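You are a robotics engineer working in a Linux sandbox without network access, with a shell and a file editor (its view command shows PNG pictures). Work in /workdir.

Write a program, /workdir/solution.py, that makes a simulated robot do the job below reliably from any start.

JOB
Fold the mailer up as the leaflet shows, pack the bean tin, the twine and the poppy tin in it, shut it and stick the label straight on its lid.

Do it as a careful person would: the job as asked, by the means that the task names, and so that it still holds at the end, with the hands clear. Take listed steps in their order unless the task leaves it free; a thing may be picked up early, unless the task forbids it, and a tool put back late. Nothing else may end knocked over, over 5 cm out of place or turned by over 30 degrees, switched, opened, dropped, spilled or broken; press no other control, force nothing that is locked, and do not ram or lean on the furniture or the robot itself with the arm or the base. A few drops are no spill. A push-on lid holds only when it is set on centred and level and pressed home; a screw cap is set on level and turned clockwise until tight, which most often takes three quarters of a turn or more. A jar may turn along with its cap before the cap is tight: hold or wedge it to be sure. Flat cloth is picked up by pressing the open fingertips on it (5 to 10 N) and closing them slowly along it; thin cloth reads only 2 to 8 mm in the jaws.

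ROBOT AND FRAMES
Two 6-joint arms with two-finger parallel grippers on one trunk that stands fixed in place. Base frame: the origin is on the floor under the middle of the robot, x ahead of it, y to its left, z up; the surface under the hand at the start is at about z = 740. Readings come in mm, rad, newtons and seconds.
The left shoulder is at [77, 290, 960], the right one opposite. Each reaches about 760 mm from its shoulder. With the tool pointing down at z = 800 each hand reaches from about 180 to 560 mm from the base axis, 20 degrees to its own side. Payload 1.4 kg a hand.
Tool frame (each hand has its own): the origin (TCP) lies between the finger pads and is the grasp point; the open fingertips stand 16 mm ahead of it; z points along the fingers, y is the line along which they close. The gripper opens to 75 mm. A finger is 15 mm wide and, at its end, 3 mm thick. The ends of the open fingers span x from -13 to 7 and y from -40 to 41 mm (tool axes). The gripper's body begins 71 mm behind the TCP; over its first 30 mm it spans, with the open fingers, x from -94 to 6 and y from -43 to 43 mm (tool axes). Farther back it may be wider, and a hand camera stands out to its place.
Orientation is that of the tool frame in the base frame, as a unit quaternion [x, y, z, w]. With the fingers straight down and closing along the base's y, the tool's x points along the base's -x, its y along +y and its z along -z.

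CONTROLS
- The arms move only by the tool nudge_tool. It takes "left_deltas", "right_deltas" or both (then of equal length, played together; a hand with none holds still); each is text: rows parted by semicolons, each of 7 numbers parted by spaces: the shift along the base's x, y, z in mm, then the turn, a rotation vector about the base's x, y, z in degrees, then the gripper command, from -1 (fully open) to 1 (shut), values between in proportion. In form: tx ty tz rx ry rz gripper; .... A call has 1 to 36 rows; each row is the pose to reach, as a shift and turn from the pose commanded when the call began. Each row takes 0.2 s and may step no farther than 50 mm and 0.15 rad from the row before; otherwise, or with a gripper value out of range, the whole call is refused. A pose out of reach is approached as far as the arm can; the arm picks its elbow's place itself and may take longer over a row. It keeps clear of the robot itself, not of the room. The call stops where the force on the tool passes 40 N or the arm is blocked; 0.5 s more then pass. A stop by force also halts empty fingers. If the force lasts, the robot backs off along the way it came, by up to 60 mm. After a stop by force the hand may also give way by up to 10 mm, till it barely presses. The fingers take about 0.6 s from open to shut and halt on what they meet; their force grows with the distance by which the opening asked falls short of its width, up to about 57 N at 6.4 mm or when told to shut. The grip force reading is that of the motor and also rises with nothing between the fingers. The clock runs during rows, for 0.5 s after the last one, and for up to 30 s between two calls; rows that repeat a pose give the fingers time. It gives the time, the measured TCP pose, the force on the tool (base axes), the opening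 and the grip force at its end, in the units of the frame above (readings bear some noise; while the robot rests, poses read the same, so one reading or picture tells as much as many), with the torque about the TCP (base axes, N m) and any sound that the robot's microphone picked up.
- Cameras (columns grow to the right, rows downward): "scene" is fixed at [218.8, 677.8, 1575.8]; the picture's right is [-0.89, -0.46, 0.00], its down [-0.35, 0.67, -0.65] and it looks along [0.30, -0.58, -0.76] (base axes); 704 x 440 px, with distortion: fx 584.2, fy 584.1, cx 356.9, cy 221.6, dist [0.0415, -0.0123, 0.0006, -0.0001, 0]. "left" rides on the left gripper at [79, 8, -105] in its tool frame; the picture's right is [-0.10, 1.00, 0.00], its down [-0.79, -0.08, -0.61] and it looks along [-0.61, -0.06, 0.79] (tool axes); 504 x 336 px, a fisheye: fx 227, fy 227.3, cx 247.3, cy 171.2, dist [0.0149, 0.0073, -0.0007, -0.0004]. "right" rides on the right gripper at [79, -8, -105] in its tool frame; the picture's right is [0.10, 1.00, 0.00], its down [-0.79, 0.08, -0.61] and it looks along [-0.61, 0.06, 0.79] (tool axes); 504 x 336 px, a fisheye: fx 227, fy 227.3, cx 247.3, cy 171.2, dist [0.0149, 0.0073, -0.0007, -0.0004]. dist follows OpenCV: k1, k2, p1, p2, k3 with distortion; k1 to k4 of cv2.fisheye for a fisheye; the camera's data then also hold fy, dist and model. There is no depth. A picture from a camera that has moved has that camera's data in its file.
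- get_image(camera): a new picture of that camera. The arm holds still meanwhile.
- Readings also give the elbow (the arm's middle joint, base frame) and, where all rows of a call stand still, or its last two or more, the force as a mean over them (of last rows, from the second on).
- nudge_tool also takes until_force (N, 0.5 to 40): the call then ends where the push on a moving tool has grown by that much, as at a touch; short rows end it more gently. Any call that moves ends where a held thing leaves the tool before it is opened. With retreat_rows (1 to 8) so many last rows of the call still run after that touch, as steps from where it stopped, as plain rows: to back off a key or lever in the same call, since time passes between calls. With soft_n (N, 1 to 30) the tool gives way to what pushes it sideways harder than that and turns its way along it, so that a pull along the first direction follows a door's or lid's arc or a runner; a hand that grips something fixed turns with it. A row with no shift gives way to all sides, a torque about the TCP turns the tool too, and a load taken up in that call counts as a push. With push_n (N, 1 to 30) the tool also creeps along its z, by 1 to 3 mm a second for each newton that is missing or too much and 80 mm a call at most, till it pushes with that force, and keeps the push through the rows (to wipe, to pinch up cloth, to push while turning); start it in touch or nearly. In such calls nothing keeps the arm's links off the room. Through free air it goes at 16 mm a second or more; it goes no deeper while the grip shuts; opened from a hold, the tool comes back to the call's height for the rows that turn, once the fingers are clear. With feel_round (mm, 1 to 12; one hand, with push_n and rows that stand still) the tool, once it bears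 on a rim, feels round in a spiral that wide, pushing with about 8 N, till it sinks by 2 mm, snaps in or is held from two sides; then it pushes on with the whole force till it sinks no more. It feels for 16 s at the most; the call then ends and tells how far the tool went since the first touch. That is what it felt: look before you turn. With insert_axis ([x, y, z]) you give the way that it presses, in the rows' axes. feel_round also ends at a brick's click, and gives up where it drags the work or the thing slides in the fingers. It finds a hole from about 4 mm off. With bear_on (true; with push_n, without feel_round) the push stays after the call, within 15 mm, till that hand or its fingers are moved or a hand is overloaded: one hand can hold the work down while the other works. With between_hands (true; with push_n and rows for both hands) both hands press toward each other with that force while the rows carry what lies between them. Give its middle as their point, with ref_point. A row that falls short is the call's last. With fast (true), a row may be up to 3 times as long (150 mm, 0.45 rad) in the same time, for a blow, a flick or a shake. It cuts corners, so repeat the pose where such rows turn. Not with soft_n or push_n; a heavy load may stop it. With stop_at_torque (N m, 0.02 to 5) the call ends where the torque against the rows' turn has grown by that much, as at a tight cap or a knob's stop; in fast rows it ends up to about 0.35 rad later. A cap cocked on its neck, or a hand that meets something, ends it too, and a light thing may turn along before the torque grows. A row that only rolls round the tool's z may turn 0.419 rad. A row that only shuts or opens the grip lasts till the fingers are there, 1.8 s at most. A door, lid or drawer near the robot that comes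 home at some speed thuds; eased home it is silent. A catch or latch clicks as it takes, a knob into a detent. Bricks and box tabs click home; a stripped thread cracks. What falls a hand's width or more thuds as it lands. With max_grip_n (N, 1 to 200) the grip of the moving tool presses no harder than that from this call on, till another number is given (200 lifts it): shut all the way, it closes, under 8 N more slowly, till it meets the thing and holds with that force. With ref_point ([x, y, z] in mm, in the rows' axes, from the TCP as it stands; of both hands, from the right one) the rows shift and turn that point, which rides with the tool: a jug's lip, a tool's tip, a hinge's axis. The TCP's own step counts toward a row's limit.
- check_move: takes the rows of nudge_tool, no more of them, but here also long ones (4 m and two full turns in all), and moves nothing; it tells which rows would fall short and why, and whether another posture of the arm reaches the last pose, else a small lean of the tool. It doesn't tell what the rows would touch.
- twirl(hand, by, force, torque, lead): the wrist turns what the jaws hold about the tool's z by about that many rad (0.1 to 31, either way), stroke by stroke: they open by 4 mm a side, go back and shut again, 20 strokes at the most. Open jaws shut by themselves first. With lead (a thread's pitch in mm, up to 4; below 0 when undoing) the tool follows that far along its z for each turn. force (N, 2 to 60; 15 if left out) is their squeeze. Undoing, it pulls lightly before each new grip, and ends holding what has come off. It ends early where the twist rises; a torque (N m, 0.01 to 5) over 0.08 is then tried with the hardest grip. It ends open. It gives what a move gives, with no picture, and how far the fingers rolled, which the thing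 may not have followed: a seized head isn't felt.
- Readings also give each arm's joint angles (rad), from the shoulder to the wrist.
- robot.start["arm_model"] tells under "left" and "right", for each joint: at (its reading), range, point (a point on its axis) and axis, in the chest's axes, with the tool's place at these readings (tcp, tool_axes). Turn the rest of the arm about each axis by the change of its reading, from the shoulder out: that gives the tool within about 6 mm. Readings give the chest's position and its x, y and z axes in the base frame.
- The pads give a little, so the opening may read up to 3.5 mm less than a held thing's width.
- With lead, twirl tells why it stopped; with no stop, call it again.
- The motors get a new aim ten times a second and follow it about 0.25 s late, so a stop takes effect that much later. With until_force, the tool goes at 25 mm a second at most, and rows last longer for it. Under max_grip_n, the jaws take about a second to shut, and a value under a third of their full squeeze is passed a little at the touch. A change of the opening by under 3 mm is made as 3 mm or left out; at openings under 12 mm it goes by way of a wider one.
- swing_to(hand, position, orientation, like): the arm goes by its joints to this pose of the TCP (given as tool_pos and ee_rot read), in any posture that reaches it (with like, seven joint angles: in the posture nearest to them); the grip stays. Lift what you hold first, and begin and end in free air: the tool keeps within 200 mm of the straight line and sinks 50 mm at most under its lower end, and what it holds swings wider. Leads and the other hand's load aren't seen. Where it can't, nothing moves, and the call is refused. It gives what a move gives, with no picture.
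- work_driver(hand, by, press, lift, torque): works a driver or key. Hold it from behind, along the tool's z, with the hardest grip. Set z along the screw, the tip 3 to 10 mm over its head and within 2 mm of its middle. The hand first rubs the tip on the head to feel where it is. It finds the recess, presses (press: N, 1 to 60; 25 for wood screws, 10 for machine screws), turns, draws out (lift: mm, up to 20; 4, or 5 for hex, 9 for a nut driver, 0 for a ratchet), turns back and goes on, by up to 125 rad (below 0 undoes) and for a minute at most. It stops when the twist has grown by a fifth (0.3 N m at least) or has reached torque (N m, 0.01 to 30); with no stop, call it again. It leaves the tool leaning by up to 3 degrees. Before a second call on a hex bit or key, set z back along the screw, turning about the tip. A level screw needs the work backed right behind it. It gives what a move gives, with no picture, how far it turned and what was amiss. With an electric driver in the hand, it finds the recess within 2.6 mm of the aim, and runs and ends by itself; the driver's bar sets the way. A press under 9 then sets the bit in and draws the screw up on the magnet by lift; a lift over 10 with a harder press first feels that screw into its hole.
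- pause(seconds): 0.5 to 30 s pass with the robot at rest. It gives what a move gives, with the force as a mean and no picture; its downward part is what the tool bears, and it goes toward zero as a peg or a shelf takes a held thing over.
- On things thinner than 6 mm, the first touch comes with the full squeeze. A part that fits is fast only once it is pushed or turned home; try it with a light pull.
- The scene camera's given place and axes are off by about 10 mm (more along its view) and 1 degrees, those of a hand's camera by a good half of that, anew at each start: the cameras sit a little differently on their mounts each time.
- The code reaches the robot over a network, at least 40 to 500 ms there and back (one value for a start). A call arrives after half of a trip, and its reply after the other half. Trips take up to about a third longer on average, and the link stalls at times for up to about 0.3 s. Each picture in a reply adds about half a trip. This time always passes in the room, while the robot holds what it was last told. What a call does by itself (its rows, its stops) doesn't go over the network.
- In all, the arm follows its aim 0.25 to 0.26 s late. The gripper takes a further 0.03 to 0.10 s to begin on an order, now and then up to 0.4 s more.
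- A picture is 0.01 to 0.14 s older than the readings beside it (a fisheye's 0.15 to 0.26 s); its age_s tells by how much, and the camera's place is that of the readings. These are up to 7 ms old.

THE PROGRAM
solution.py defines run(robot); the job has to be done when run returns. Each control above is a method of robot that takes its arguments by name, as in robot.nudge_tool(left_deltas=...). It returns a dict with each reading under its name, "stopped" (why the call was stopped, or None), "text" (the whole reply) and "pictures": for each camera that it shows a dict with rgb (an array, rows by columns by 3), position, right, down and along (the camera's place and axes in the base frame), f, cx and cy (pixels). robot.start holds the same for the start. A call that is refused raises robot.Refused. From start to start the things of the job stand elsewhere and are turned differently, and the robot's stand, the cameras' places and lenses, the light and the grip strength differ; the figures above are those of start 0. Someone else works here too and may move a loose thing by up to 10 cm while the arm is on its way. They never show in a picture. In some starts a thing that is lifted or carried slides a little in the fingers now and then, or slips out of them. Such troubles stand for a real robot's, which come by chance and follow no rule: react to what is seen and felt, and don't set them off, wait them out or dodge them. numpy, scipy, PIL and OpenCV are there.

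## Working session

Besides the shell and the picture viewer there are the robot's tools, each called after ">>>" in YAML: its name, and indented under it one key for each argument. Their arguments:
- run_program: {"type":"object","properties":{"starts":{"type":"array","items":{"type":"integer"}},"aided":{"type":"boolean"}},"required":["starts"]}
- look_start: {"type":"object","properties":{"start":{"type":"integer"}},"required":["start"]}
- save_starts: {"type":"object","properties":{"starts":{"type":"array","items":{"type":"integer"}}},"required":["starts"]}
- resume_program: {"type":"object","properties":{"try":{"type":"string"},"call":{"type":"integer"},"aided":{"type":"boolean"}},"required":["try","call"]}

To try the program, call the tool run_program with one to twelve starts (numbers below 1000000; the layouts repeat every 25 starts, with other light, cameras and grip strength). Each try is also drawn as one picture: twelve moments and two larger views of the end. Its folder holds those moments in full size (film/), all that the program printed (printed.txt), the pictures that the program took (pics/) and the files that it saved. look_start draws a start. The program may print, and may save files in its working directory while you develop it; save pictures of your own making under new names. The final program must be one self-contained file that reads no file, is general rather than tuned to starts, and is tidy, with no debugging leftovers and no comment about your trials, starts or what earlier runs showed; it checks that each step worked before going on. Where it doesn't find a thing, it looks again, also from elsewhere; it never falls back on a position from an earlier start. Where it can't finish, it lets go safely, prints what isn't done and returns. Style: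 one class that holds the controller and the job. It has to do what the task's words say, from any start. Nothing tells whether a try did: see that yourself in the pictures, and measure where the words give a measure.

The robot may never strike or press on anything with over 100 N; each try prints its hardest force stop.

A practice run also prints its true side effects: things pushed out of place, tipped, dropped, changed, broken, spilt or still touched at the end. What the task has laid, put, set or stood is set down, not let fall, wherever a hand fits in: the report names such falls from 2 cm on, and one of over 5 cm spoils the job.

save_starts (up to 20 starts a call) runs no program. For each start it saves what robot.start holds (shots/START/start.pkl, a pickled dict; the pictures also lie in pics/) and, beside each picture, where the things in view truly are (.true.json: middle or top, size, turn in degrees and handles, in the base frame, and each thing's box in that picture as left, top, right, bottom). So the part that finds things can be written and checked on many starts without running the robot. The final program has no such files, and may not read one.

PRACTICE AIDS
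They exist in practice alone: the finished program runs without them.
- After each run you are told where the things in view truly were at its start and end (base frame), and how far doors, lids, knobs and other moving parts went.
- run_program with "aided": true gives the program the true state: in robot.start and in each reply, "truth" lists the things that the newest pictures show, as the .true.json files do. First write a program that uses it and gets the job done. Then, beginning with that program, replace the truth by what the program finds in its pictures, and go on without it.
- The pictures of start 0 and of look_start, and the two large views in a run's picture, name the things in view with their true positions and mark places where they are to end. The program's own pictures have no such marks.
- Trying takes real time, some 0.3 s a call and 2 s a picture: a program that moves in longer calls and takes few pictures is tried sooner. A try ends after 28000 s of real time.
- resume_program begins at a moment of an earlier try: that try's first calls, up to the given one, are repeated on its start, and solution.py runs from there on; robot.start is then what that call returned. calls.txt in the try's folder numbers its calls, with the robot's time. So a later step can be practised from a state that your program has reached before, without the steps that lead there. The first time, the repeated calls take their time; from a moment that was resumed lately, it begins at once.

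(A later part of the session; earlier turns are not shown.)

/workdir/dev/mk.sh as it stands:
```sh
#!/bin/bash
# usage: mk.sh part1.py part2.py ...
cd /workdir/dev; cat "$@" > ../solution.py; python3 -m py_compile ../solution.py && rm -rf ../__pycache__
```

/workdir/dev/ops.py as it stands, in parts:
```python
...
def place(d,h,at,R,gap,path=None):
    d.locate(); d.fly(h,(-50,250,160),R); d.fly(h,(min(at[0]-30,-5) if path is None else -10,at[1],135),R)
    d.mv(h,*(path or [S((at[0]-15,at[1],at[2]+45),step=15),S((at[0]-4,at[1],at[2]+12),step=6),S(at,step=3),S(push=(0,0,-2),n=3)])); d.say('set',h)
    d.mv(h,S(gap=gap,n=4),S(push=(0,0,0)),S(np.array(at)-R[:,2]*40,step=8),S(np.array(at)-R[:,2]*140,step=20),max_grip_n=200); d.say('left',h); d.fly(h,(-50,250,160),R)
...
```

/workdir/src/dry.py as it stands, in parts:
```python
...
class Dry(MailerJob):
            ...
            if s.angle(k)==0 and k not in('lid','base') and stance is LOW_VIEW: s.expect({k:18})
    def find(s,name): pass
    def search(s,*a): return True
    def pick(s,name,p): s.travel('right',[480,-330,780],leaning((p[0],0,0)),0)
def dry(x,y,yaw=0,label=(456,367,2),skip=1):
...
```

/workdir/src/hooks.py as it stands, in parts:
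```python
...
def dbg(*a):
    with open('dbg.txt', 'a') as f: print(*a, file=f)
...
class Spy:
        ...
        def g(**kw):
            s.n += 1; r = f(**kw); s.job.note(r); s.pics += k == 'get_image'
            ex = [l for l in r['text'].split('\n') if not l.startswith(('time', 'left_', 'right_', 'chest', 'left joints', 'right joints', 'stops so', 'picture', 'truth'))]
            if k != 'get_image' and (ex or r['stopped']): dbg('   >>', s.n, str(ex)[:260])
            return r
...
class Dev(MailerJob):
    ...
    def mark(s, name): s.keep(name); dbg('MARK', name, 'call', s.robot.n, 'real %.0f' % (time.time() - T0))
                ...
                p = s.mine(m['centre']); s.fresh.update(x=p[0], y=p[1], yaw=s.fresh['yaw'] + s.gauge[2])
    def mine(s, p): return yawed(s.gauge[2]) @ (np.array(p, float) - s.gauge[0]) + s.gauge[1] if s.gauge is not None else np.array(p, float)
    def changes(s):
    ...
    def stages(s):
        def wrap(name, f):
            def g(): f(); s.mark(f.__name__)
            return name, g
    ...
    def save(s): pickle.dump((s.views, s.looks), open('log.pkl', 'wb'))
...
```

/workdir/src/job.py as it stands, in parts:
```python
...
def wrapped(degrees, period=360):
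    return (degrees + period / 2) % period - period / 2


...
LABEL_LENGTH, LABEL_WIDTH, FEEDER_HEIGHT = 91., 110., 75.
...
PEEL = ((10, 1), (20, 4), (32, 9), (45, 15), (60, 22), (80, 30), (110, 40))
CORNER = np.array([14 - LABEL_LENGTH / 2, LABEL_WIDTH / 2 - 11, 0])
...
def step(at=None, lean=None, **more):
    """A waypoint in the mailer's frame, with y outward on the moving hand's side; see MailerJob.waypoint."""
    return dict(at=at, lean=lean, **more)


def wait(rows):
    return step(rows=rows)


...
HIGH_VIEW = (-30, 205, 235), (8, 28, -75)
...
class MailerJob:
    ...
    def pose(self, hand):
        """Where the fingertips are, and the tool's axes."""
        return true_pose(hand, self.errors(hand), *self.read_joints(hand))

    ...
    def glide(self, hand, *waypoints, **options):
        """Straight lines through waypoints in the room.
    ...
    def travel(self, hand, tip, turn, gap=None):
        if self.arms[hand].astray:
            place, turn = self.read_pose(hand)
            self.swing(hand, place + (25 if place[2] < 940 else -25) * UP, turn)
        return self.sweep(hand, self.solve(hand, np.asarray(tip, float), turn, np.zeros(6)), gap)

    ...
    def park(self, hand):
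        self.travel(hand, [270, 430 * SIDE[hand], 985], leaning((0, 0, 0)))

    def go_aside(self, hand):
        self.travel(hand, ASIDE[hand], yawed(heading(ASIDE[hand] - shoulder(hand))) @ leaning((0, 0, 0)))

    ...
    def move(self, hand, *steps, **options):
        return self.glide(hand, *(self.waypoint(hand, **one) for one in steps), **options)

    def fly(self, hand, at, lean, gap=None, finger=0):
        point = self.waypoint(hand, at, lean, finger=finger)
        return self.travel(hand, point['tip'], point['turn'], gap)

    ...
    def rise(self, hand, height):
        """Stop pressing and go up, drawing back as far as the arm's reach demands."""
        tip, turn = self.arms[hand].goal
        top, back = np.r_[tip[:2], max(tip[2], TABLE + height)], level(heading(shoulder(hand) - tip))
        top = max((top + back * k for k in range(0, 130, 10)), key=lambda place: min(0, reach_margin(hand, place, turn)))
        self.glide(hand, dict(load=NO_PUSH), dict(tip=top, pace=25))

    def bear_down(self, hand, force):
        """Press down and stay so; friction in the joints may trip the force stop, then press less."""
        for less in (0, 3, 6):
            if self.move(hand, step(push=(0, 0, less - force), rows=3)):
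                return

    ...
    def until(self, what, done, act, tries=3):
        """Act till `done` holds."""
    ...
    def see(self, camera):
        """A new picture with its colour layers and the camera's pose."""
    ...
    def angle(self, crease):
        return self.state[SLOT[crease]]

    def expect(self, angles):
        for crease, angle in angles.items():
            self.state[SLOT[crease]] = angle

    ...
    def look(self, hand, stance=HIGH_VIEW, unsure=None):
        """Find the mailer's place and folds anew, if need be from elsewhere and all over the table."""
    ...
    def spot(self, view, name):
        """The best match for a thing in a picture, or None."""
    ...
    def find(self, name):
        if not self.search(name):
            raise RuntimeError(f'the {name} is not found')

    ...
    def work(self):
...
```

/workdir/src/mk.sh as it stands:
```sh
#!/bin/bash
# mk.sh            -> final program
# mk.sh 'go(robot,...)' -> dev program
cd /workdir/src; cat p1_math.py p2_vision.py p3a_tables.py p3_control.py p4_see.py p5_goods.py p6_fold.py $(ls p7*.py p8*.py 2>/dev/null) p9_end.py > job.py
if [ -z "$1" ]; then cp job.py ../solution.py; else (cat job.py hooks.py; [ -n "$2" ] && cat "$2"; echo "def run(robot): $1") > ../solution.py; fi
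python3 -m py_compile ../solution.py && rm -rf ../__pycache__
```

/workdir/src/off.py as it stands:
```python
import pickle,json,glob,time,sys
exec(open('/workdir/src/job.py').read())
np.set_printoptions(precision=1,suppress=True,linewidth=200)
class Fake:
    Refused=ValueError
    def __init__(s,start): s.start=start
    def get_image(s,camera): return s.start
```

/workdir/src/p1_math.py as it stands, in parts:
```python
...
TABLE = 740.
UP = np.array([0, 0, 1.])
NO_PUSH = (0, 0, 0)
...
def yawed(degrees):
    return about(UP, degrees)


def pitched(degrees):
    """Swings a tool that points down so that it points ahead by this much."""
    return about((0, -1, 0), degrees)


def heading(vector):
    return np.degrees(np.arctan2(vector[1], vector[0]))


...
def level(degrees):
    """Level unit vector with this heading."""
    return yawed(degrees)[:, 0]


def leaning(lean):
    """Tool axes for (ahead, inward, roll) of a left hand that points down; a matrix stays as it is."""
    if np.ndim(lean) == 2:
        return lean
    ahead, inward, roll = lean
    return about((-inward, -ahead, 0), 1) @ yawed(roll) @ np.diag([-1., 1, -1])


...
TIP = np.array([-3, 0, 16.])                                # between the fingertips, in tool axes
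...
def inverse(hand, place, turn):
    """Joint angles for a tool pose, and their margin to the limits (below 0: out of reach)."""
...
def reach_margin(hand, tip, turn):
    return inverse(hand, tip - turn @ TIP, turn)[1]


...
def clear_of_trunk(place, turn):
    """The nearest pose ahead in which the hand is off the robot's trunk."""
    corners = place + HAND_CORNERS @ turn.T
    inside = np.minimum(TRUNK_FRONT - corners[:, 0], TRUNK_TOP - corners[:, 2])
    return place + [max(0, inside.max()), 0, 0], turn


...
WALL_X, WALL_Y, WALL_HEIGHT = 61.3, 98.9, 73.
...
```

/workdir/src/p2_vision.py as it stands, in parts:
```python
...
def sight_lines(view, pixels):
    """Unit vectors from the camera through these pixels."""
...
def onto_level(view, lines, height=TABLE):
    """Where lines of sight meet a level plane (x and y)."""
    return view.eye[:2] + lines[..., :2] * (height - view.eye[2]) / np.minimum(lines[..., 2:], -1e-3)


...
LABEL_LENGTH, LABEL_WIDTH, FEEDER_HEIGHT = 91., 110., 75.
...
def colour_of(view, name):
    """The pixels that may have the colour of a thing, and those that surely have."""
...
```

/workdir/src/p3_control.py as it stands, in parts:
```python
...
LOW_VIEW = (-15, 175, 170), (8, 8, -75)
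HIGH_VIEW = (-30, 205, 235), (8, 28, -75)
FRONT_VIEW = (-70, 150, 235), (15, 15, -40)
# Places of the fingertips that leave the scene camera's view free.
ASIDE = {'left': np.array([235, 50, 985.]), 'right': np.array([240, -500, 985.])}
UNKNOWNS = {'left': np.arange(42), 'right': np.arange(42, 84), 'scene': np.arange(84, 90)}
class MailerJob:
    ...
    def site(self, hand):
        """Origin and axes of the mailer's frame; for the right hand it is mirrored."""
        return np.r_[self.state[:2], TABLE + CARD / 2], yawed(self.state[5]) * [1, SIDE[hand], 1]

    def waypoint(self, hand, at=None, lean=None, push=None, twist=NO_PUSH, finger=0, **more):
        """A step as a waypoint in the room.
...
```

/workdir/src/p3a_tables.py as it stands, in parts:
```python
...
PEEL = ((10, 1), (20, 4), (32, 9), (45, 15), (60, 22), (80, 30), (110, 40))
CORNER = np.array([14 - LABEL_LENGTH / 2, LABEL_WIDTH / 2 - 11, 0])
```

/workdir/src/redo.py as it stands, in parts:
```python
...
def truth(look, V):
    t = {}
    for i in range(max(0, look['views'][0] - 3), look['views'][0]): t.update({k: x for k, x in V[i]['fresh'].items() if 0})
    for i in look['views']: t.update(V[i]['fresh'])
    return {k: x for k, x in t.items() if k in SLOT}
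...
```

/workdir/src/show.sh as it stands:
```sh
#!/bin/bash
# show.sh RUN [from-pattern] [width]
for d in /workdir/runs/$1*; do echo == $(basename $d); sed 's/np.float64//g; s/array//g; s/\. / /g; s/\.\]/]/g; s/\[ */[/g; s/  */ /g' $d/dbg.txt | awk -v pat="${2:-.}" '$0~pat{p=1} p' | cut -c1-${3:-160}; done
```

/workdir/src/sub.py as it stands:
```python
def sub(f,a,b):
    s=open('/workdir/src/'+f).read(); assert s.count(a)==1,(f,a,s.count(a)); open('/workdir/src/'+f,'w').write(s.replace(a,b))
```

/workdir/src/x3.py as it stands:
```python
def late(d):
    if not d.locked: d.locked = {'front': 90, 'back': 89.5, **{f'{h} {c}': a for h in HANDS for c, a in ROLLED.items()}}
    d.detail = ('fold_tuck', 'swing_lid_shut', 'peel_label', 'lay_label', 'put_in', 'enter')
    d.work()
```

```bash
cd /workdir/src; cat > p8_label.py <<'E'

    # ------------------------------------------------------------ the label

    def label_grip(self, corner, roll, pitch):
        """Fingertips and tool axes for pinching the left (1) or right (-1) corner of the label's free edge."""
        label = self.things['label']
        frame = yawed(label.yaw)
        return label.place + frame @ (CORNER * [1, corner, 1]) + (FEEDER_HEIGHT + 1) * UP, frame @ pitched(pitch) @ leaning((0, 0, roll))

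    def plan_label_grip(self):
        """The corner, roll and pitch that the left arm has most room for."""
        def merit(choice):
            (corner, roll, pitch), frame = choice, yawed(self.things['label'].yaw)
            tip, turn = self.label_grip(*choice)
            places = [tip + frame @ offset - turn @ TIP for offset in ((-22, 0, 4), (0, 0, 0), (0, -40 * corner, 110))]
            room = min(inverse('left', place, turn)[1] - (clear_of_trunk(place, turn)[0] - place)[0] / 50 for place in places)
            return min(room, 0.15) - (62 - pitch) / 200 + 0.01 * corner - roll / 3000

        return max(((corner, roll, pitch) for corner in (1, -1) for roll in (-90, 90) for pitch in (62, 54, 46, 38, 30)), key=merit)

    def turn_mailer(self, yaw):
        """Turn the shut mailer clockwise by pushing one end of its front wall."""
        def push(_):
            end = -WALL_X - 4 + 2.45 * min(40, self.angle('yaw') - yaw)
            self.fly('left', (-92, 78, 140), (20, 8, -70), 0)
            self.move('left', step((-92, 78, 60), pace=20), step((-78, 78, 22)), step((-WALL_X, 78, 22), push=(2, 0, 0), pace=4),
                      step((end, 78, 22), pace=6), wait(3), step((end - 28, 90, 30), push=NO_PUSH), step((end - 50, 100, 140), pace=20))
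            spin = (-WALL_X - 4 - end) / 2.45
            self.state[:2] += -0.87 * spin * level(self.angle('yaw') + spin / 2)[:2]
            self.expect({'yaw': self.angle('yaw') + spin})
            self.park('left')
            self.look('right')

        self.until('the shut mailer cannot be turned', lambda: self.angle('yaw') < yaw + 9, push, 4)

    def approach_label(self):
        """Stand over the label till the hand's camera confirms its place; gives the grip."""
        for _ in range(4):
            before, grip = self.things['label'], self.plan_label_grip()
            if grip[1] > 0:
                self.turn_mailer(-36)
            tip, turn = self.label_grip(*grip)
            self.travel('left', tip + yawed(before.yaw) @ [-10, 0, 110], turn, 30)
            seen = self.spot(self.see('left'), 'label')
            if seen and np.linalg.norm(seen.place - before.place) < 12 and abs(seen.yaw - before.yaw) < 6:
                return grip
            self.go_aside('left')
            self.find('label')
            if np.linalg.norm(self.things['label'].place - before.place) < 5:
                self.travel('left', tip + yawed(before.yaw) @ [-10, 0, 110], turn, 30)
                return grip
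        raise RuntimeError('the label does not show clearly')

    def peel_label(self, corner, roll, pitch):
        """Pinch a corner and peel it up and inward."""
        hand, frame = 'left', yawed(self.things['label'].yaw)
        tip, turn = self.label_grip(corner, roll, pitch)
        self.glide(hand, dict(tip=tip + frame @ [-26, 0, 50], pace=15), dict(tip=tip + frame @ [-24, 0, 3], pace=8), dict(rows=2))
        tip = tip - 0.5 * (self.pose(hand)[0] - self.arms[hand].goal[0])
        self.glide(hand, dict(tip=tip, pace=4), dict(rows=2), dict(gap=0, rows=6), max_grip_n=30)
        tip = self.pose(hand)[0]
        self.glide(hand, *(one for up, inward in PEEL for one in (dict(tip=tip + frame @ [3, -inward * corner, up], pace=5), dict(rows=3))))

    def lay_label(self, corner, roll):
        """Touch the far edge down first and lower the held one; the other hand pins the label while the fingers draw out."""
        def arc(angle):
            return np.array([46 - 77 * np.cos(np.radians(angle)), CORNER[1] * corner, 77 + 77 * np.sin(np.radians(angle))])

        lower = 7 * np.sign(roll)
        self.fly('left', arc(45) + 30 * UP, pitched(62) @ leaning((0, 0, roll)))
        self.look('right')
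        self.move('left', *(one for angle in (45, 38, 30, 22, 15) for one in (step(arc(angle), pace=4), wait(3))))
        self.see('right'), self.see('scene')
        self.move('left', *(one for angle in (8, 3) for one in (step(arc(angle), pace=4), wait(3))))
        self.fly('right', (28, -6, 125), (-10, 30, -90), 0)
        self.move('right', step((28, -6, 88)), step((28, -6, 76), pace=4))
        self.bear_down('right', 10)
        self.move('left', step(arc(3), gap=14, finger=-lower, rows=4), max_grip_n=200)
        self.move('left', *(one for back in (6, 12, 20, 30, 42) for one in (
            step(arc(3) - [back, 0, 0], finger=-lower, pace=4), wait(3))), step(arc(3) + [-42, 15, 60]))
        self.move('right', step(push=NO_PUSH, rows=2), step((28, -6, 100)))

    def press_label(self):
        for x in (30, 0, -30):
            self.move('right', *(one for y in (44, 22, 0, -22, -44) for one in (
                step((x, y, 86), (5, 15, -30), pace=15), step((x, y, 74)), step(push=(0, 0, -5), rows=2),
                step((x, y, 86), push=NO_PUSH, rows=2))))
        self.rise('right', 160)

    def stick_label(self):
        self.go_aside('left')
        self.find('label')
        self.park('left')
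        self.look('right')
        corner, roll, pitch = self.approach_label()
        self.peel_label(corner, roll, pitch)
        self.lay_label(corner, roll)
        self.park('left')
        self.press_label()
        self.look('right', HIGH_VIEW, {'lid': (70, 94)})
E
sed -n '/^def leaning/,/^$/p' p1_math.py; python3 - <<'E'
exec(open('/workdir/src/off.py').read())
for r in(-90,90): print(r, pitched(62)@leaning((0,0,r)))
E
```

```text
def leaning(lean):
    """Tool axes for (ahead, inward, roll) of a left hand that points down; a matrix stays as it is."""
    if np.ndim(lean) == 2:
        return lean
    ahead, inward, roll = lean
    return about((-inward, -ahead, 0), 1) @ yawed(roll) @ np.diag([-1., 1, -1])

-90 [[-0.   0.5  0.9]
 [ 1.   0.   0. ]
 [-0.   0.9 -0.5]]
90 [[-0.  -0.5  0.9]
 [-1.   0.   0. ]
 [-0.  -0.9 -0.5]]
```

```bash
cd /workdir/src; sed -i 's/finger=-lower/finger=lower/g' p8_label.py; python3 - <<'E'
from sub import sub
sub('hooks.py',"    def mine(s, p):","""        t, m = T.get('label'), s.truth.get('mailer')
        if t and m and getattr(s, 'labelling', 0):
            v = yawed(m['yaw'] + 90).T @ (np.array(t['centre']) - m['centre'])
            s.fresh.update(lx=v[0], ly=v[1], lz=t['centre'][2], lyaw=wrapped(t['yaw'] - m['yaw']), ltilt=t['tilt'])
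            if 'label feeder' in T: s.fresh.update(fx=T['label feeder']['centre'][0], fy=T['label feeder']['centre'][1])
    def stick_label(s):
        s.labelling = 1; super().stick_label(); dbg('LABEL', s.truth.get('label'), s.truth.get('mailer'), s.truth.get('mailer lid'))
    def mine(s, p):""")
sub('hooks.py',"            def g(): f(); s.mark(f.__name__)","            def g(): f(); s.mark(f.__name__)")
sub('x3.py',"'put_in', 'enter')","'put_in', 'enter', 'push')")
E
./mk.sh; python3 dry.py 2>&1 | tail -20
```

```text
Traceback (most recent call last):
  File "/workdir/src/dry.py", line 40, in <module>
    for a in((346,-40),(380,0),(380,-60,3),(400,-30,3)): dry(*a)
                                                         ~~~^^^^
  File "/workdir/src/dry.py", line 37, in dry
    for n,f in d.stages()[skip:]: f()
                                  ~^^
  File "<string>", line 1900, in stick_label
  File "<string>", line 1849, in approach_label
  File "<string>", line 947, in see
AttributeError: 'DryRobot' object has no attribute 'get_image'
```

```bash
cd /workdir/src; python3 - <<'E'
from sub import sub
sub('dry.py',"    def find(s,name): pass","    def find(s,name): pass\n    def see(s,c): return None\n    def spot(s,v,name): return s.things[name]")
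E
python3 dry.py 2>&1 | tail -20 | cut -c1-330
```

```text
(346, -40, 0) 276 2808 prise r trunk 5; rise l j4 0; fold_tuck l tilt 5; fold_tuck l span 0; swing_lid_shut l tilt 3; swing_lid_shut l span 0
(380, 0, 0) 273 2804 prise r tilt 1; prise r j4 0; hold_down l j4 0; rise l tilt 1; fold_tuck l tilt 5; fold_tuck l span 0; swing_lid_shut l tilt 3; swing_lid_shut l span 0
(380, -60, 3) 270 2793 hold_down l tilt 4; rise l j4 0; fold_tuck l tilt 5; fold_tuck l span 0; swing_lid_shut l tilt 3; swing_lid_shut l span 0
(400, -30, 3) 276 2819 prise r tilt 3; prise r span 0; prise r j4 0; hold_down l tilt 4; rise l j4 0; reach_behind_lid r span 0; reach_behind_lid r tilt 1; fold_back_wall r span 0; fold_tuck l tilt 5; fold_tuck l span 0; swing_lid_shut l tilt 3; swing_lid_shut l span 0
((602, 398, -27), (1, 90, 62)) 32 506 
((456, 309, 31), (1, -90, 62)) 27 435 
((385, 418, -32), (1, 90, 62)) 32 504 
((370, 376, 35), (-1, -90, 62)) 27 441 
((303, 336, -33), (1, 90, 62)) 32 506 peel_label l trunk 17
((300, 300, 0), (-1, -90, 30)) 27 440 peel_label l trunk 12
((300, 460, 35), (-1, -90, 38)) 27 442 
((300, 460, -35), (1, 90, 62)) 32 509 peel_label l trunk 17
((300, 300, 35), (-1, -90, 62)) 27 437 peel_label l trunk 17
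((600, 460, -36), (1, 90, 62)) 32 507 approach_label l span 0
((330, 330, -10), (1, 90, 46)) 32 505 
```

```bash
cd /workdir/src; python3 - <<'E'
from sub import sub
sub('p8_label.py',"for offset in ((-22, 0, 4), (0, 0, 0), (0, -40 * corner, 110))]","for offset in ((-26, 0, 50), (-24, 0, 3), (0, 0, 0), (3, -40 * corner, 110))]")
E
./mk.sh; python3 dry.py 2>&1 | tail -11 | cut -c1-330; ./mk.sh "go(robot,'079_start5/shut',first='stick_label',extra=late,limit=900)" x3.py
```

```text
((602, 398, -27), (1, 90, 62)) 32 506 
((456, 309, 31), (1, -90, 62)) 27 435 
((385, 418, -32), (1, 90, 62)) 32 504 
((370, 376, 35), (-1, -90, 62)) 27 441 
((303, 336, -33), (1, 90, 62)) 32 506 peel_label l trunk 17
((300, 300, 0), (-1, -90, 30)) 27 440 peel_label l trunk 12
((300, 460, 35), (-1, -90, 38)) 27 442 
((300, 460, -35), (1, 90, 62)) 32 509 peel_label l trunk 17
((300, 300, 35), (-1, -90, 62)) 27 437 peel_label l trunk 17
((600, 460, -36), (1, 90, 62)) 32 507 approach_label l span 0
((330, 330, -10), (1, 90, 46)) 32 505 
```

>>> resume_program:
  try: "079_start5"
  call: 625
  aided: true

```text
start 5: the program ran to its end; ended at 1626 s after 55 calls; force stops 0; side effects: none; picture: runs/081_start5/film.png
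truly, at the start (base frame, mm): mailer middle [338.0, 90.0, 741.0], turned -72.0 degrees; bean tin middle [409.0, -267.0, 748.0], turned -84.0 degrees; mailer inside top [342.0, 91.0, 743.0], turned -72.0 degrees; twine middle [505.0, -284.0, 749.0], turned -120.0 degrees; poppy tin middle [306.0, -339.0, 748.0], turned 155.0 degrees; label middle [563.0, 354.0, 815.0], turned -117.0 degrees; mailer right inner wall middle [404.0, -114.0, 741.0], turned to 0.0 degrees (shut 90.0, open 0.0); mailer front wall middle [245.0, 59.0, 741.0], turned to 0.0 degrees (shut 90.0, open 0.0); mailer right wall top middle [392.0, -77.0, 741.0], turned to 0.0 degrees (shut 90.0, open 0.0); mailer left outer wall middle [296.0, 218.0, 741.0], turned to 0.0 degrees (shut 90.0, open 0.0); mailer back wall middle [431.0, 120.0, 741.0], turned to -0.0 degrees (shut 90.0, open 0.0); mailer left front ear middle [208.0, 176.0, 741.0], turned to -0.0 degrees (shut 90.0, open 0.0); mailer right outer wall middle [380.0, -39.0, 741.0], turned to 0.0 degrees (shut 90.0, open 0.0); mailer right front ear middle [284.0, -57.0, 741.0], turned to -0.0 degrees (shut 90.0, open 0.0); mailer left back ear middle [392.0, 236.0, 741.0], turned to 0.0 degrees (shut 90.0, open 0.0); mailer left wall top middle [284.0, 256.0, 741.0], turned to 0.0 degrees (shut 90.0, open 0.0)
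truly, at the end (base frame, mm): label middle [485.0, -70.0, 814.0], turned -124.0 degrees; mailer right wall top middle [444.0, -147.0, 815.0], turned to 81.2 degrees (shut 90.0, open 0.0); mailer right outer wall middle [442.0, -150.0, 778.0], turned to 89.7 degrees (shut 90.0, open 0.0); mailer right inner wall middle [446.0, -144.0, 780.0], turned to 98.2 degrees (shut 90.0, open 0.0); mailer lid middle [493.0, -66.0, 812.0], turned to 91.2 degrees (shut 90.0, open 0.0); mailer front wall middle [440.0, -34.0, 778.0], turned to 89.3 degrees (shut 90.0, open 0.0); mailer left wall top middle [542.0, 16.0, 815.0], turned to 83.3 degrees (shut 90.0, open 0.0); mailer left lid wing middle [538.0, 7.0, 785.0], turned to 93.7 degrees (shut 90.0, open 0.0); scrap tray middle [475.0, 590.0, 752.0], turned -90.0 degrees; mailer left inner wall middle [541.0, 13.0, 779.0], turned to 96.1 degrees (shut 90.0, open 0.0); new foam ring middle [315.0, 700.0, 754.0], turned 0.0 degrees; mailer left outer wall middle [544.0, 19.0, 778.0], turned to 89.7 degrees (shut 90.0, open 0.0); label feeder middle [597.0, 338.0, 777.0], turned -117.0 degrees
truly, parts that move: mailer right inner wall turns from 90 (shut) to 0 (open) degrees: 0 at the start, 0 to 98.6 on the way, 98.2 at the end; mailer front wall turns from 90 (shut) to 0 (open) degrees: 0 at the start, 0 to 90.8 on the way, 89.3 at the end; mailer right wall top turns from 90 (shut) to 0 (open) degrees: 0 at the start, 0 to 81.2 on the way, 81.2 at the end; mailer left outer wall turns from 90 (shut) to 0 (open) degrees: 0 at the start, 0 to 89.7 on the way, 89.7 at the end; mailer back wall turns from 90 (shut) to 0 (open) degrees: -0 at the start, -0 to 91.1 on the way, 91 at the end; mailer left front ear turns from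 90 (shut) to 0 (open) degrees: -0 at the start, -0 to -0 on the way, -0 at the end; mailer right outer wall turns from 90 (shut) to 0 (open) degrees: 0 at the start, 0 to 89.7 on the way, 89.7 at the end; mailer right front ear turns from 90 (shut) to 0 (open) degrees: -0 at the start, -0 to -0 on the way, -0 at the end
```

```bash
cd /workdir; src/show.sh 081 . 260
```

```text
== 081_start5
627 spot label scene (([553.7, 355.7]), -27, (0.6)) err (([-0.1, -0.9]), 0)
628 park l [-141 451 245] err [-1 5 1] op 75 lx=150 ly=394 lz=815 lyaw=-23 fx=597 fy=338
632 LOOK r 739 0.87 | off: | 
633 push l [-96 77 140] err [-4 -1 0] op 0 
635 push l [-32 95 145] err [6 -5 5] op 0 lid=88 Linner=96 Rinner=98
640 LOOK r 680 0.89 | off: | tuck=91
641 push l [-97 72 136] err [-5 -6 -4] op 0 
642 push l [-75 99 145] err [5 -1 5] op 0 tuck=93
647 LOOK r 735 0.89 | off: | 
649 spot label left (([555.1, 357.4]), -26, (1.5)) err (([1.4, 0.8]), 1)
650 peel_label l [-219 434 76] err [-1 -0 -1] op 30 
651 peel_label l [-191 441 81] err [2 4 5] op 0 lz=822
653 peel_label l [-186 402 191] err [-1 1 0] op 0 lx=128 ly=364 lz=907 lyaw=-32 ltilt=42
654 lay_label l [-8 41 162] err [0 -3 1] op 0 lx=112 ly=-40 lz=878 lyaw=-37
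655 look r [-30 205 231] err [-0 0 -4] op 56 lx=114
658 LOOK r 467 0.70 | off: | 
659 lay_label l [-29 41 97] err [-1 -3 -0] op 0 lx=104 ly=-36 lz=831 lyaw=-31 ltilt=13
662 lay_label l [-29 40 88] err [2 -4 7] op 0 lz=826 ltilt=4
663 lay_label r [27 -7 121] err [-1 -1 -4] op 0 lid=86
664 lay_label r [28 -8 82] err [-0 -2 6] op 0 
665 bear_down r [25 -6 76] err [-3 -0 -0] op 0 F [3 -1 13] lid=91 tuck=88 lx=102 lz=820 ltilt=2
666 lay_label l [-27 40 89] err [0 -4 2] op 14 lz=822
667 lay_label l [-70 57 150] err [3 -2 9] op 14 ly=-34 lz=814
668 lay_label r [24 -9 97] err [-4 -3 -3] op 0 
671 press_label r [33 -48 91] err [3 -4 5] op 0 
680 LOOK r 721 0.85 lid=95 | off: lid+4 | 
LABEL {'name': 'label', 'centre': [485.0, -70.0, 814.0], 'size': [110.0, 91.0, 0.0], 'yaw': -124.0, 'tilt': 2, 'foot_top_z': [812.0, 816.0]} {'name': 'mailer', 'centre': [386.0, -29.0, 741.0], 'size': [196.0, 123.0, 3.0], 'yaw': -94.0, 'tilt': 0, 'foot_top_z':
MARK stick_label call 680 real 281
END 680 real 281
```

View /workdir/runs/081_start5/film.png

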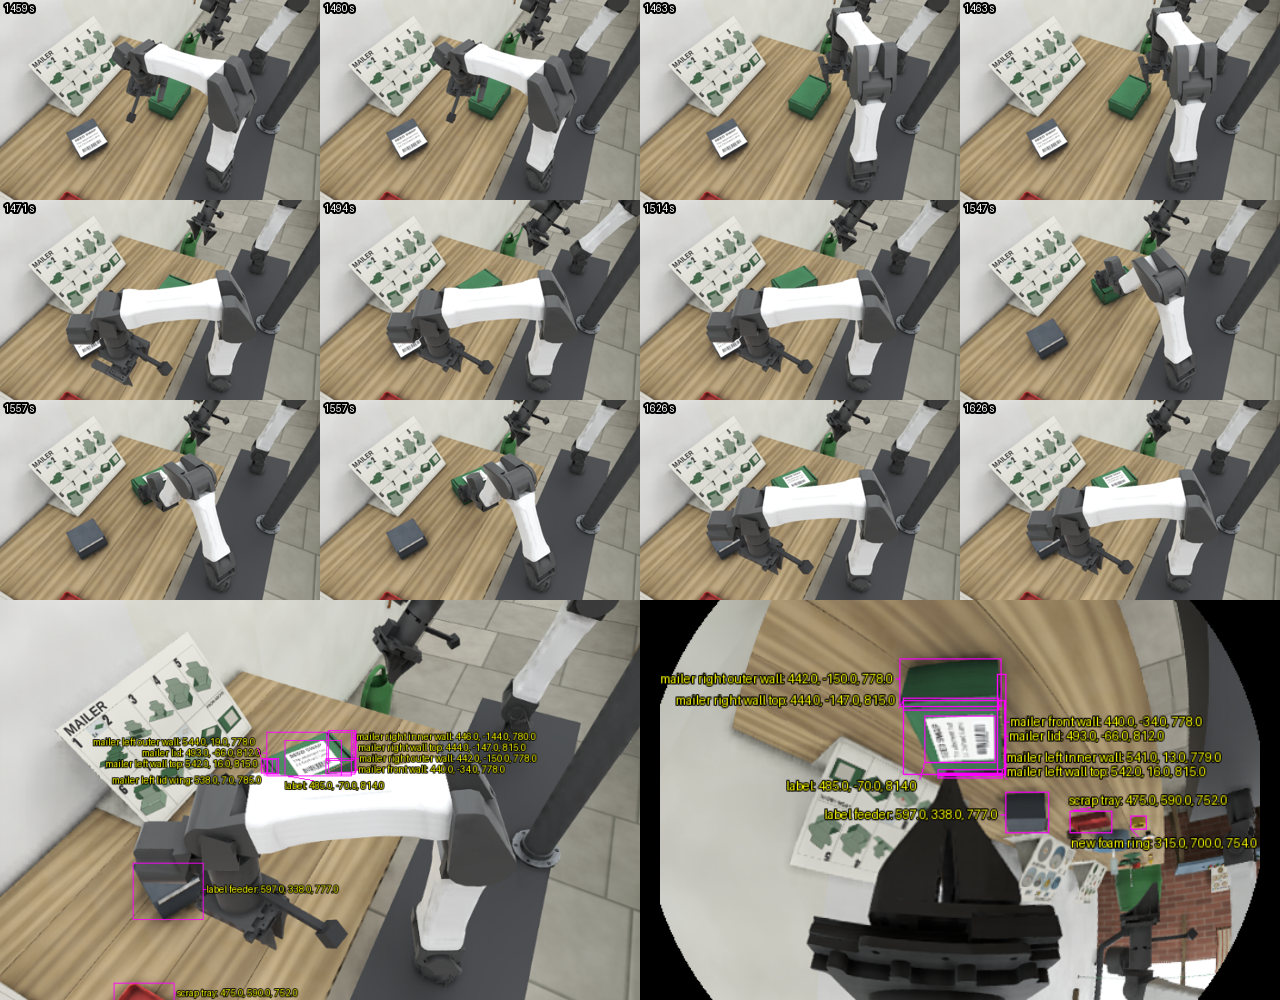

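```bash
cd /workdir
cat src/redo.py | head -24; ls runs/081*/pics; python3 - <<'E'
from PIL import Image
import glob
f=sorted(glob.glob('/workdir/runs/081*/pics/*.png'))
sel=[x for x in f if 'right' in x][-3:]+[x for x in f if 'left' in x][-3:]
W=Image.new('RGB',(504*3,336*2))
for i,x in enumerate(sel): W.paste(Image.open(x),(504*(i%3),336*(i//3))); print(x)
W.save('/tmp/a.png')
E
```

```text
# redo.py RUN [look numbers]: re-fit logged looks offline; overlay in /tmp/a.png (yellow fit, red truth)
exec(open('/workdir/src/off.py').read())
from PIL import Image
def short(k): return k.replace('left ', 'L').replace('right ', 'R').replace('front_ear', 'fe').replace('back_ear', 'be')
def load(run):
    d = glob.glob(f'/workdir/runs/{run}*')[0]; V, L = pickle.load(open(d + '/log.pkl', 'rb'))
    P = sorted(glob.glob(d + '/pics/*.png'), key=lambda p: int(p.split('/')[-1].split('_')[0])); P = P[len(P) - (max(v['index'] for v in V) + 1):]
    return d, {v['index']: v for v in V}, L, P
def view(v, P):
    rgb = np.array(Image.open(P[v['index']]).convert('RGB')); assert v['camera'] in P[v['index']]
    w = Record(**{k: v[k] for k in ('camera', 'lens', 'eye', 'axes', 'doubt', 'arms')}, **colour_layers(rgb, v['cast'] if v['cast'] is not None else 0), rgb=rgb)
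    w.usable = usable_part(w); return w
def truth(look, V):
    t = {}
    for i in range(max(0, look['views'][0] - 3), look['views'][0]): t.update({k: x for k, x in V[i]['fresh'].items() if 0})
    for i in look['views']: t.update(V[i]['fresh'])
    return {k: x for k, x in t.items() if k in SLOT}
def draw(views, states, out='/tmp/a.png'):
    ims = []
    for w in views:
        im = w.rgb.copy()
        for st, col in zip(states, ((255, 0, 0), (255, 255, 0))):
            for p in project(w, silhouette(w, panel_frames(st))[1]): cv2.circle(im, tuple(np.int32(p)), 1, col, -1)
        ims.append(cv2.resize(im, (int(im.shape[1] * 336 / im.shape[0]), 336)))
691_scene.json
691_scene.png
693_scene.json
693_scene.png
696_right.json
696_right.png
697_left.json
697_left.png
698_scene.json
698_scene.png
704_right.json
704_right.png
705_left.json
705_left.png
706_scene.json
706_scene.png
711_right.json
711_right.png
712_left.json
712_left.png
713_scene.json
713_scene.png
715_left.json
715_left.png
722_right.json
722_right.png
723_left.json
723_left.png
724_scene.json
724_scene.png
726_right.json
726_right.png
727_scene.json
727_scene.png
744_right.json
744_right.png
745_left.json
745_left.png
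746_scene.json
746_scene.png
/workdir/runs/081_start5/pics/722_right.png
/workdir/runs/081_start5/pics/726_right.png
/workdir/runs/081_start5/pics/744_right.png
/workdir/runs/081_start5/pics/715_left.png
/workdir/runs/081_start5/pics/723_left.png
/workdir/runs/081_start5/pics/745_left.png
```

View /tmp/a.png

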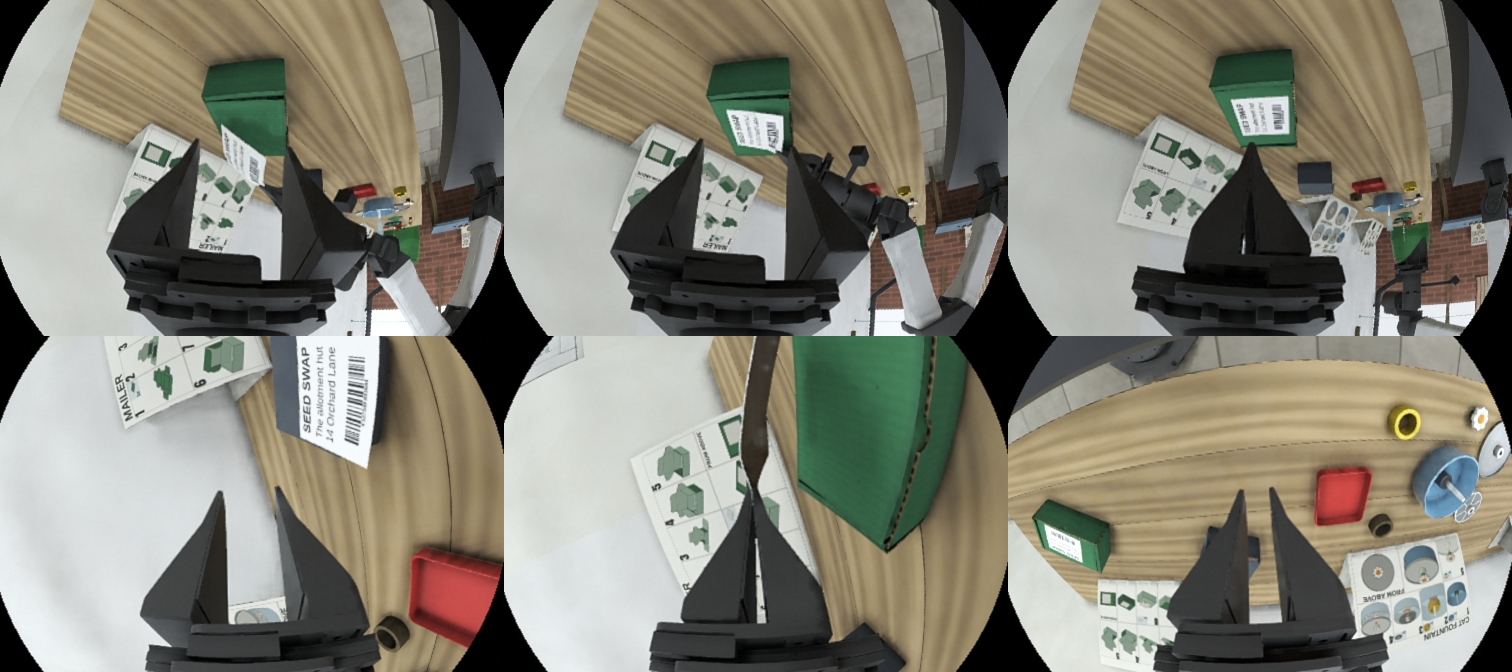

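```bash
cd /workdir/src; python3 - <<'E'
from sub import sub
s=open('p8_label.py').read()
a=s.index("    def turn_mailer"); b=s.index("    def approach_label")
s=s[:a]+'''    def turn_mailer(self, corner, roll):
        """Turn the shut mailer clockwise, by one end of its front wall, till the left wrist can lay the label square on it."""
        def within_range():
            point = self.waypoint('left', label_arc(3, corner), pitched(62) @ leaning((0, 0, roll)))
            return reach_margin('left', point['tip'], point['turn']) > 0.1

        def push(attempt):
            start, share = np.array([-WALL_X - 6, 76, 22]), 0.4 if attempt else 1
            end = start + 125 * share * level(14)
            self.fly('left', start + [-25, 0, 120], (20, 8, -70), 0)
            self.move('left', step(start + [-25, 0, 40], pace=20), step(start - [11, 0, 0]), step(start, push=(2, 0, 0), pace=4),
                      step(end, pace=6), wait(3), step(end + [-28, 12, 8], push=NO_PUSH), step(end + [-50, 22, 120], pace=20))
            self.state[:2] += 88 * share * level(self.angle('yaw') - 5)[:2]
            self.expect({'yaw': self.angle('yaw') - 28 * share})
            self.park('left')
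            self.look('right')

        self.until('the shut mailer cannot be turned', within_range, push)

'''+s[b:]
s=s.replace('''            if grip[1] > 0:
                self.turn_mailer(-36)
''','''            self.turn_mailer(*grip[:2])
''')
a=s.index("    def lay_label")
s=s[:a]+'''    def label_on_lid(self):
        """Place and yaw of the label in the mailer's frame, judged by its far edge; None if there is no label."""
        self.look('right', LABEL_VIEW)
        view, (origin, axes) = self.see('right'), self.site('left')
        rows, columns = np.nonzero(colour_of(view, 'label')[0])
        x, y = axes[:2, :2].T @ (onto_level(view, sight_lines(view, np.c_[columns, rows]), TABLE + LID_HEIGHT) - origin[:2]).T
        far = (x > 12) & (x < WALL_X + 2) & (np.abs(y) < 88)
        if far.sum() < 200:
            return None
        x, y = x[far], y[far]
        middle = np.percentile(y, [1, 99]).mean()
        places = np.linspace(-40, 40, 11)
        edge = np.array([x[np.abs(y - middle - place) < 4].max(initial=0) for place in places])
        slope, distance = theilslopes(edge, places)[:2]
        yaw = -np.degrees(np.arctan(slope))
        return Record(place=[distance, middle, 0] - LABEL_LENGTH / 2 * level(yaw / 1.5), yaw=yaw)

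    def lay_label(self, corner, roll):
        """Touch the far edge down, square the label by sight and lower it; False if the fingers prove empty.

        The glue holds on to the lower finger, so the other hand pins the label while the fingers draw out.
        """
        def held(angle, back=0, **more):
            return step(shift + turn @ (label_arc(angle, corner) - [back, 0, 0]), turn @ pitched(62) @ leaning((0, 0, roll)),
                        pace=4, **more)

        shift, turn, lower = np.zeros(3), np.eye(3), 7 * np.sign(roll)
        self.fly('left', held(45)['at'] + 30 * UP, held(45)['lean'])
        self.look('right')
        self.move('left', *(one for angle in (45, 38, 30, 22, 15) for one in (held(angle), wait(3))))
        for _ in range(3):
            seen = self.label_on_lid()
            if seen is None:
                self.rise('left', 200)
                return False
            if abs(seen.yaw) < 1.5 and np.linalg.norm(seen.place) < 6:
                break
            back = yawed(-np.clip(seen.yaw, -12, 12))
            shift, turn = back @ (shift - seen.place), back @ turn
            self.move('left', held(15, rows=4), wait(3))
        self.move('left', held(8), wait(3), held(3), wait(3))
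        self.fly('right', (28, -6, 135), (-10, 30, -90), 0)
        self.move('right', step((28, -6, 88)), step((28, -6, 76), pace=4))
        self.bear_down('right', 10)
        self.move('left', held(3, gap=14, finger=lower, rows=4), max_grip_n=200)
        self.move('left', *(one for back in (6, 12, 20, 30, 42) for one in (held(3, back, finger=lower), wait(3))),
                  step(held(3, 42)['at'] + [0, 15, 60]))
        self.move('right', step(push=NO_PUSH, rows=2), step((28, -6, 100)))
        return True

    def tap(self, places, force):
        self.move('right', *(one for x, y in places for one in (
            step((x, y, 88), (5, 15, -30), pace=15), step((x, y, 74)), step(push=(0, 0, -force), rows=2),
            step((x - 3, y, 88), push=NO_PUSH, rows=2))))

    def press_label(self):
        """Press the label on all over, and the lid home once more."""
        def press_lid(attempt):
            self.fly('right', (-42, 0, 125), (5, 15, -30), 0)
            self.tap([(-42, 0)], 12 + 4 * attempt)
            self.rise('right', 160)
            self.look('right', LOW_VIEW, {'lid': (60, 92)})

        self.look('right')
        self.fly('right', (30, 44, 125), (5, 15, -30), 0)
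        for x in (30, 0, -30):
            self.tap([(x, y) for y in (44, 22, 0, -22, -44)], 5)
        press_lid(0)
        self.until('the lid does not stay shut', lambda: self.angle('lid') > 85, press_lid)

    def stick_label(self):
        def fetch():
            self.go_aside('left')
            self.find('label')
            self.park('left')
            self.look('right')
            corner, roll, pitch = self.approach_label()
            self.peel_label(corner, roll, pitch)
            return self.lay_label(corner, roll)

        if not any(fetch() for _ in range(3)):
            raise RuntimeError('the label does not come off its backing')
        self.park('left')
        self.press_label()
        seen = self.label_on_lid()
        self.fly('right', *HIGH_VIEW)
        if seen is None or abs(seen.yaw) > 5:
            raise RuntimeError('the label is not straight on the lid')
'''
open('p8_label.py','w').write(s)
sub('p3a_tables.py',"CORNER = np.array([14 - LABEL_LENGTH / 2, LABEL_WIDTH / 2 - 11, 0])\n",'''CORNER = np.array([14 - LABEL_LENGTH / 2, LABEL_WIDTH / 2 - 11, 0])
LID_HEIGHT = 75


def label_arc(angle, corner):
    """The held corner of a label that slopes at this angle, with its far edge in place on the lid."""
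    return np.array([46 - 77 * np.cos(np.radians(angle)), CORNER[1] * corner, LID_HEIGHT + 2 + 77 * np.sin(np.radians(angle))])
''')
sub('p3_control.py',"FRONT_VIEW = (-70, 150, 235), (15, 15, -40)\n","FRONT_VIEW = (-70, 150, 235), (15, 15, -40)\nLABEL_VIEW = (25, 65, 185), (0, 33, -90)\n")
sub('hooks.py',"""        t, m = T.get('label'), s.truth.get('mailer')
        if t and m and getattr(s, 'labelling', 0):
            v = yawed(m['yaw'] + 90).T @ (np.array(t['centre']) - m['centre'])
            s.fresh.update(lx=v[0], ly=v[1], lz=t['centre'][2], lyaw=wrapped(t['yaw'] - m['yaw']), ltilt=t['tilt'])""",
"""        t, m = T.get('label'), T.get('mailer lid')
        if m and getattr(s, 'labelling', 0): s.lid = m
        if t and hasattr(s, 'lid'):
            m = s.lid; yaw = heading(m['axis']) + 90; v = yawed(yaw).T @ (np.array(t['centre']) - m['centre'])
            s.fresh.update(lx=v[0], ly=v[1], lz=t['centre'][2], lyaw=wrapped(t['yaw'] + 90 - yaw), ltilt=t['tilt'])""")
sub('hooks.py',"    def stick_label(s):","""    def label_on_lid(s):
        f = super().label_on_lid(); dbg(s.robot.n, 'LABEL seen', f and (np.round(f.place[:2], 1), round(f.yaw, 1)), 'true', [round(s.fresh.get(k, 99), 1) for k in ('lx', 'ly', 'lyaw', 'lid')], s.state[[0, 1, 5]]); return f
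    def stick_label(s):""")
sub('hooks.py',"; dbg('LABEL', s.truth.get('label'), s.truth.get('mailer'), s.truth.get('mailer lid'))","")
sub('dry.py',"    def see(s,c): return None","    def see(s,c): return None\n    def label_on_lid(s): s.fly('right',*LABEL_VIEW); return Record(place=np.zeros(3),yaw=0)")
E
head -13 p1_math.py; sed -n '/^def onto_level/,/^$/p' p2_vision.py
```

```text
"""Fold the mailer, pack the bean tin, the twine and the poppy tin, shut it and label it.

Lengths are in mm, forces in N, joint angles in rad, all other angles in degrees.
The arms are soft and sit some degrees off their readings, so they are first calibrated
on the flat mailer; the mailer itself is followed by fitting a folding model to pictures.
"""
import re
from types import SimpleNamespace as Record

import cv2
import numpy as np
from scipy.spatial.transform import Rotation

def onto_level(view, lines, height=TABLE):
    """Where lines of sight meet a level plane (x and y)."""
    return view.eye[:2] + lines[..., :2] * (height - view.eye[2]) / np.minimum(lines[..., 2:], -1e-3)
```

```bash
cd /workdir/src; python3 - <<'E'
from sub import sub
sub('p1_math.py',"from scipy.spatial.transform import Rotation\n","from scipy.spatial.transform import Rotation\nfrom scipy.stats import theilslopes\n")
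sub('p8_label.py',"""        yaw = -np.degrees(np.arctan(slope))
        return Record(place=[distance, middle, 0] - LABEL_LENGTH / 2 * level(yaw / 1.5), yaw=yaw)
""","""        return Record(place=np.array([distance - LABEL_LENGTH / 2, middle + 30 * slope, 0]), yaw=-np.degrees(np.arctan(slope)))
""")
E
./mk.sh; python3 dry.py 2>&1 | tail -11 | cut -c1-330
cat > x5.py <<'E'
def skew(d):
    plan = d.plan_label_grip; peel = d.peel_label
    d.plan_label_grip = lambda: (-1, 90, 62)
    def p(*a): d.things['label'].yaw += 5; peel(*a)
    d.peel_label = p
    d.detail = ('peel_label', 'lay_label', 'push'); d.correct = False
    Dev.__getstate__ = lambda s: {k: v for k, v in s.__dict__.items() if k not in ('robot', 'views', 'looks', 'reading', 'plan_label_grip', 'peel_label')}
    d.work()
E
./mk.sh "go(robot,'079_start5/shut',first='stick_label',extra=skew,limit=900)" x5.py
```

```text
((602, 398, -27), (1, 90, 62)) 39 549 
((456, 309, 31), (1, -90, 62)) 34 471 
((385, 418, -32), (1, 90, 62)) 39 549 
((370, 376, 35), (-1, -90, 62)) 34 477 
((303, 336, -33), (1, 90, 62)) 39 551 peel_label l trunk 17
((300, 300, 0), (-1, -90, 30)) 34 476 peel_label l trunk 12
((300, 460, 35), (-1, -90, 38)) 34 478 
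((300, 460, -35), (1, 90, 62)) 39 554 peel_label l trunk 17
((300, 300, 35), (-1, -90, 62)) 34 473 peel_label l trunk 17
((600, 460, -36), (1, 90, 62)) 39 550 approach_label l span 0
((330, 330, -10), (1, 90, 46)) 39 550 
```

>>> resume_program:
  try: "079_start5"
  call: 625
  aided: true

```text
start 5: the program ran to its end; ended at 1662 s after 84 calls; force stops 0; side effects: none; picture: runs/082_start5/film.png
truly, at the start (base frame, mm): mailer middle [338.0, 90.0, 741.0], turned -72.0 degrees; bean tin middle [409.0, -267.0, 748.0], turned -84.0 degrees; mailer inside top [342.0, 91.0, 743.0], turned -72.0 degrees; twine middle [505.0, -284.0, 749.0], turned -120.0 degrees; poppy tin middle [306.0, -339.0, 748.0], turned 155.0 degrees; label middle [563.0, 354.0, 815.0], turned -117.0 degrees; mailer right inner wall middle [404.0, -114.0, 741.0], turned to 0.0 degrees (shut 90.0, open 0.0); mailer front wall middle [245.0, 59.0, 741.0], turned to 0.0 degrees (shut 90.0, open 0.0); mailer right wall top middle [392.0, -77.0, 741.0], turned to 0.0 degrees (shut 90.0, open 0.0); mailer left outer wall middle [296.0, 218.0, 741.0], turned to 0.0 degrees (shut 90.0, open 0.0); mailer back wall middle [431.0, 120.0, 741.0], turned to -0.0 degrees (shut 90.0, open 0.0); mailer left front ear middle [208.0, 176.0, 741.0], turned to -0.0 degrees (shut 90.0, open 0.0); mailer right outer wall middle [380.0, -39.0, 741.0], turned to 0.0 degrees (shut 90.0, open 0.0); mailer right front ear middle [284.0, -57.0, 741.0], turned to -0.0 degrees (shut 90.0, open 0.0); mailer left back ear middle [392.0, 236.0, 741.0], turned to 0.0 degrees (shut 90.0, open 0.0); mailer left wall top middle [284.0, 256.0, 741.0], turned to 0.0 degrees (shut 90.0, open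 0.0)
truly, at the end (base frame, mm): label middle [473.0, -48.0, 814.0], turned -124.0 degrees; mailer right wall top middle [423.0, -126.0, 815.0], turned to 81.2 degrees (shut 90.0, open 0.0); mailer right outer wall middle [421.0, -129.0, 778.0], turned to 89.7 degrees (shut 90.0, open 0.0); mailer right inner wall middle [425.0, -123.0, 780.0], turned to 98.2 degrees (shut 90.0, open 0.0); mailer lid middle [476.0, -47.0, 812.0], turned to 91.2 degrees (shut 90.0, open 0.0); mailer front wall middle [424.0, -13.0, 778.0], turned to 89.3 degrees (shut 90.0, open 0.0); mailer left wall top middle [528.0, 32.0, 815.0], turned to 83.4 degrees (shut 90.0, open 0.0); scrap tray middle [475.0, 590.0, 752.0], turned -90.0 degrees; new foam ring middle [315.0, 700.0, 754.0], turned 0.0 degrees; mailer left inner wall middle [526.0, 29.0, 779.0], turned to 96.0 degrees (shut 90.0, open 0.0); mailer left outer wall middle [530.0, 35.0, 778.0], turned to 89.7 degrees (shut 90.0, open 0.0); label feeder middle [597.0, 338.0, 777.0], turned -117.0 degrees
truly, parts that move: mailer right inner wall turns from 90 (shut) to 0 (open) degrees: 0 at the start, 0 to 98.6 on the way, 98.2 at the end; mailer front wall turns from 90 (shut) to 0 (open) degrees: 0 at the start, 0 to 90.8 on the way, 89.3 at the end; mailer right wall top turns from 90 (shut) to 0 (open) degrees: 0 at the start, 0 to 81.2 on the way, 81.2 at the end; mailer left outer wall turns from 90 (shut) to 0 (open) degrees: 0 at the start, 0 to 89.7 on the way, 89.7 at the end; mailer back wall turns from 90 (shut) to 0 (open) degrees: -0 at the start, -0 to 91.1 on the way, 91 at the end; mailer left front ear turns from 90 (shut) to 0 (open) degrees: -0 at the start, -0 to -0 on the way, -0 at the end; mailer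 right outer wall turns from 90 (shut) to 0 (open) degrees: 0 at the start, 0 to 89.7 on the way, 89.7 at the end; mailer right front ear turns from 90 (shut) to 0 (open) degrees: -0 at the start, -0 to 89.6 on the way, 89.6 at the end
```

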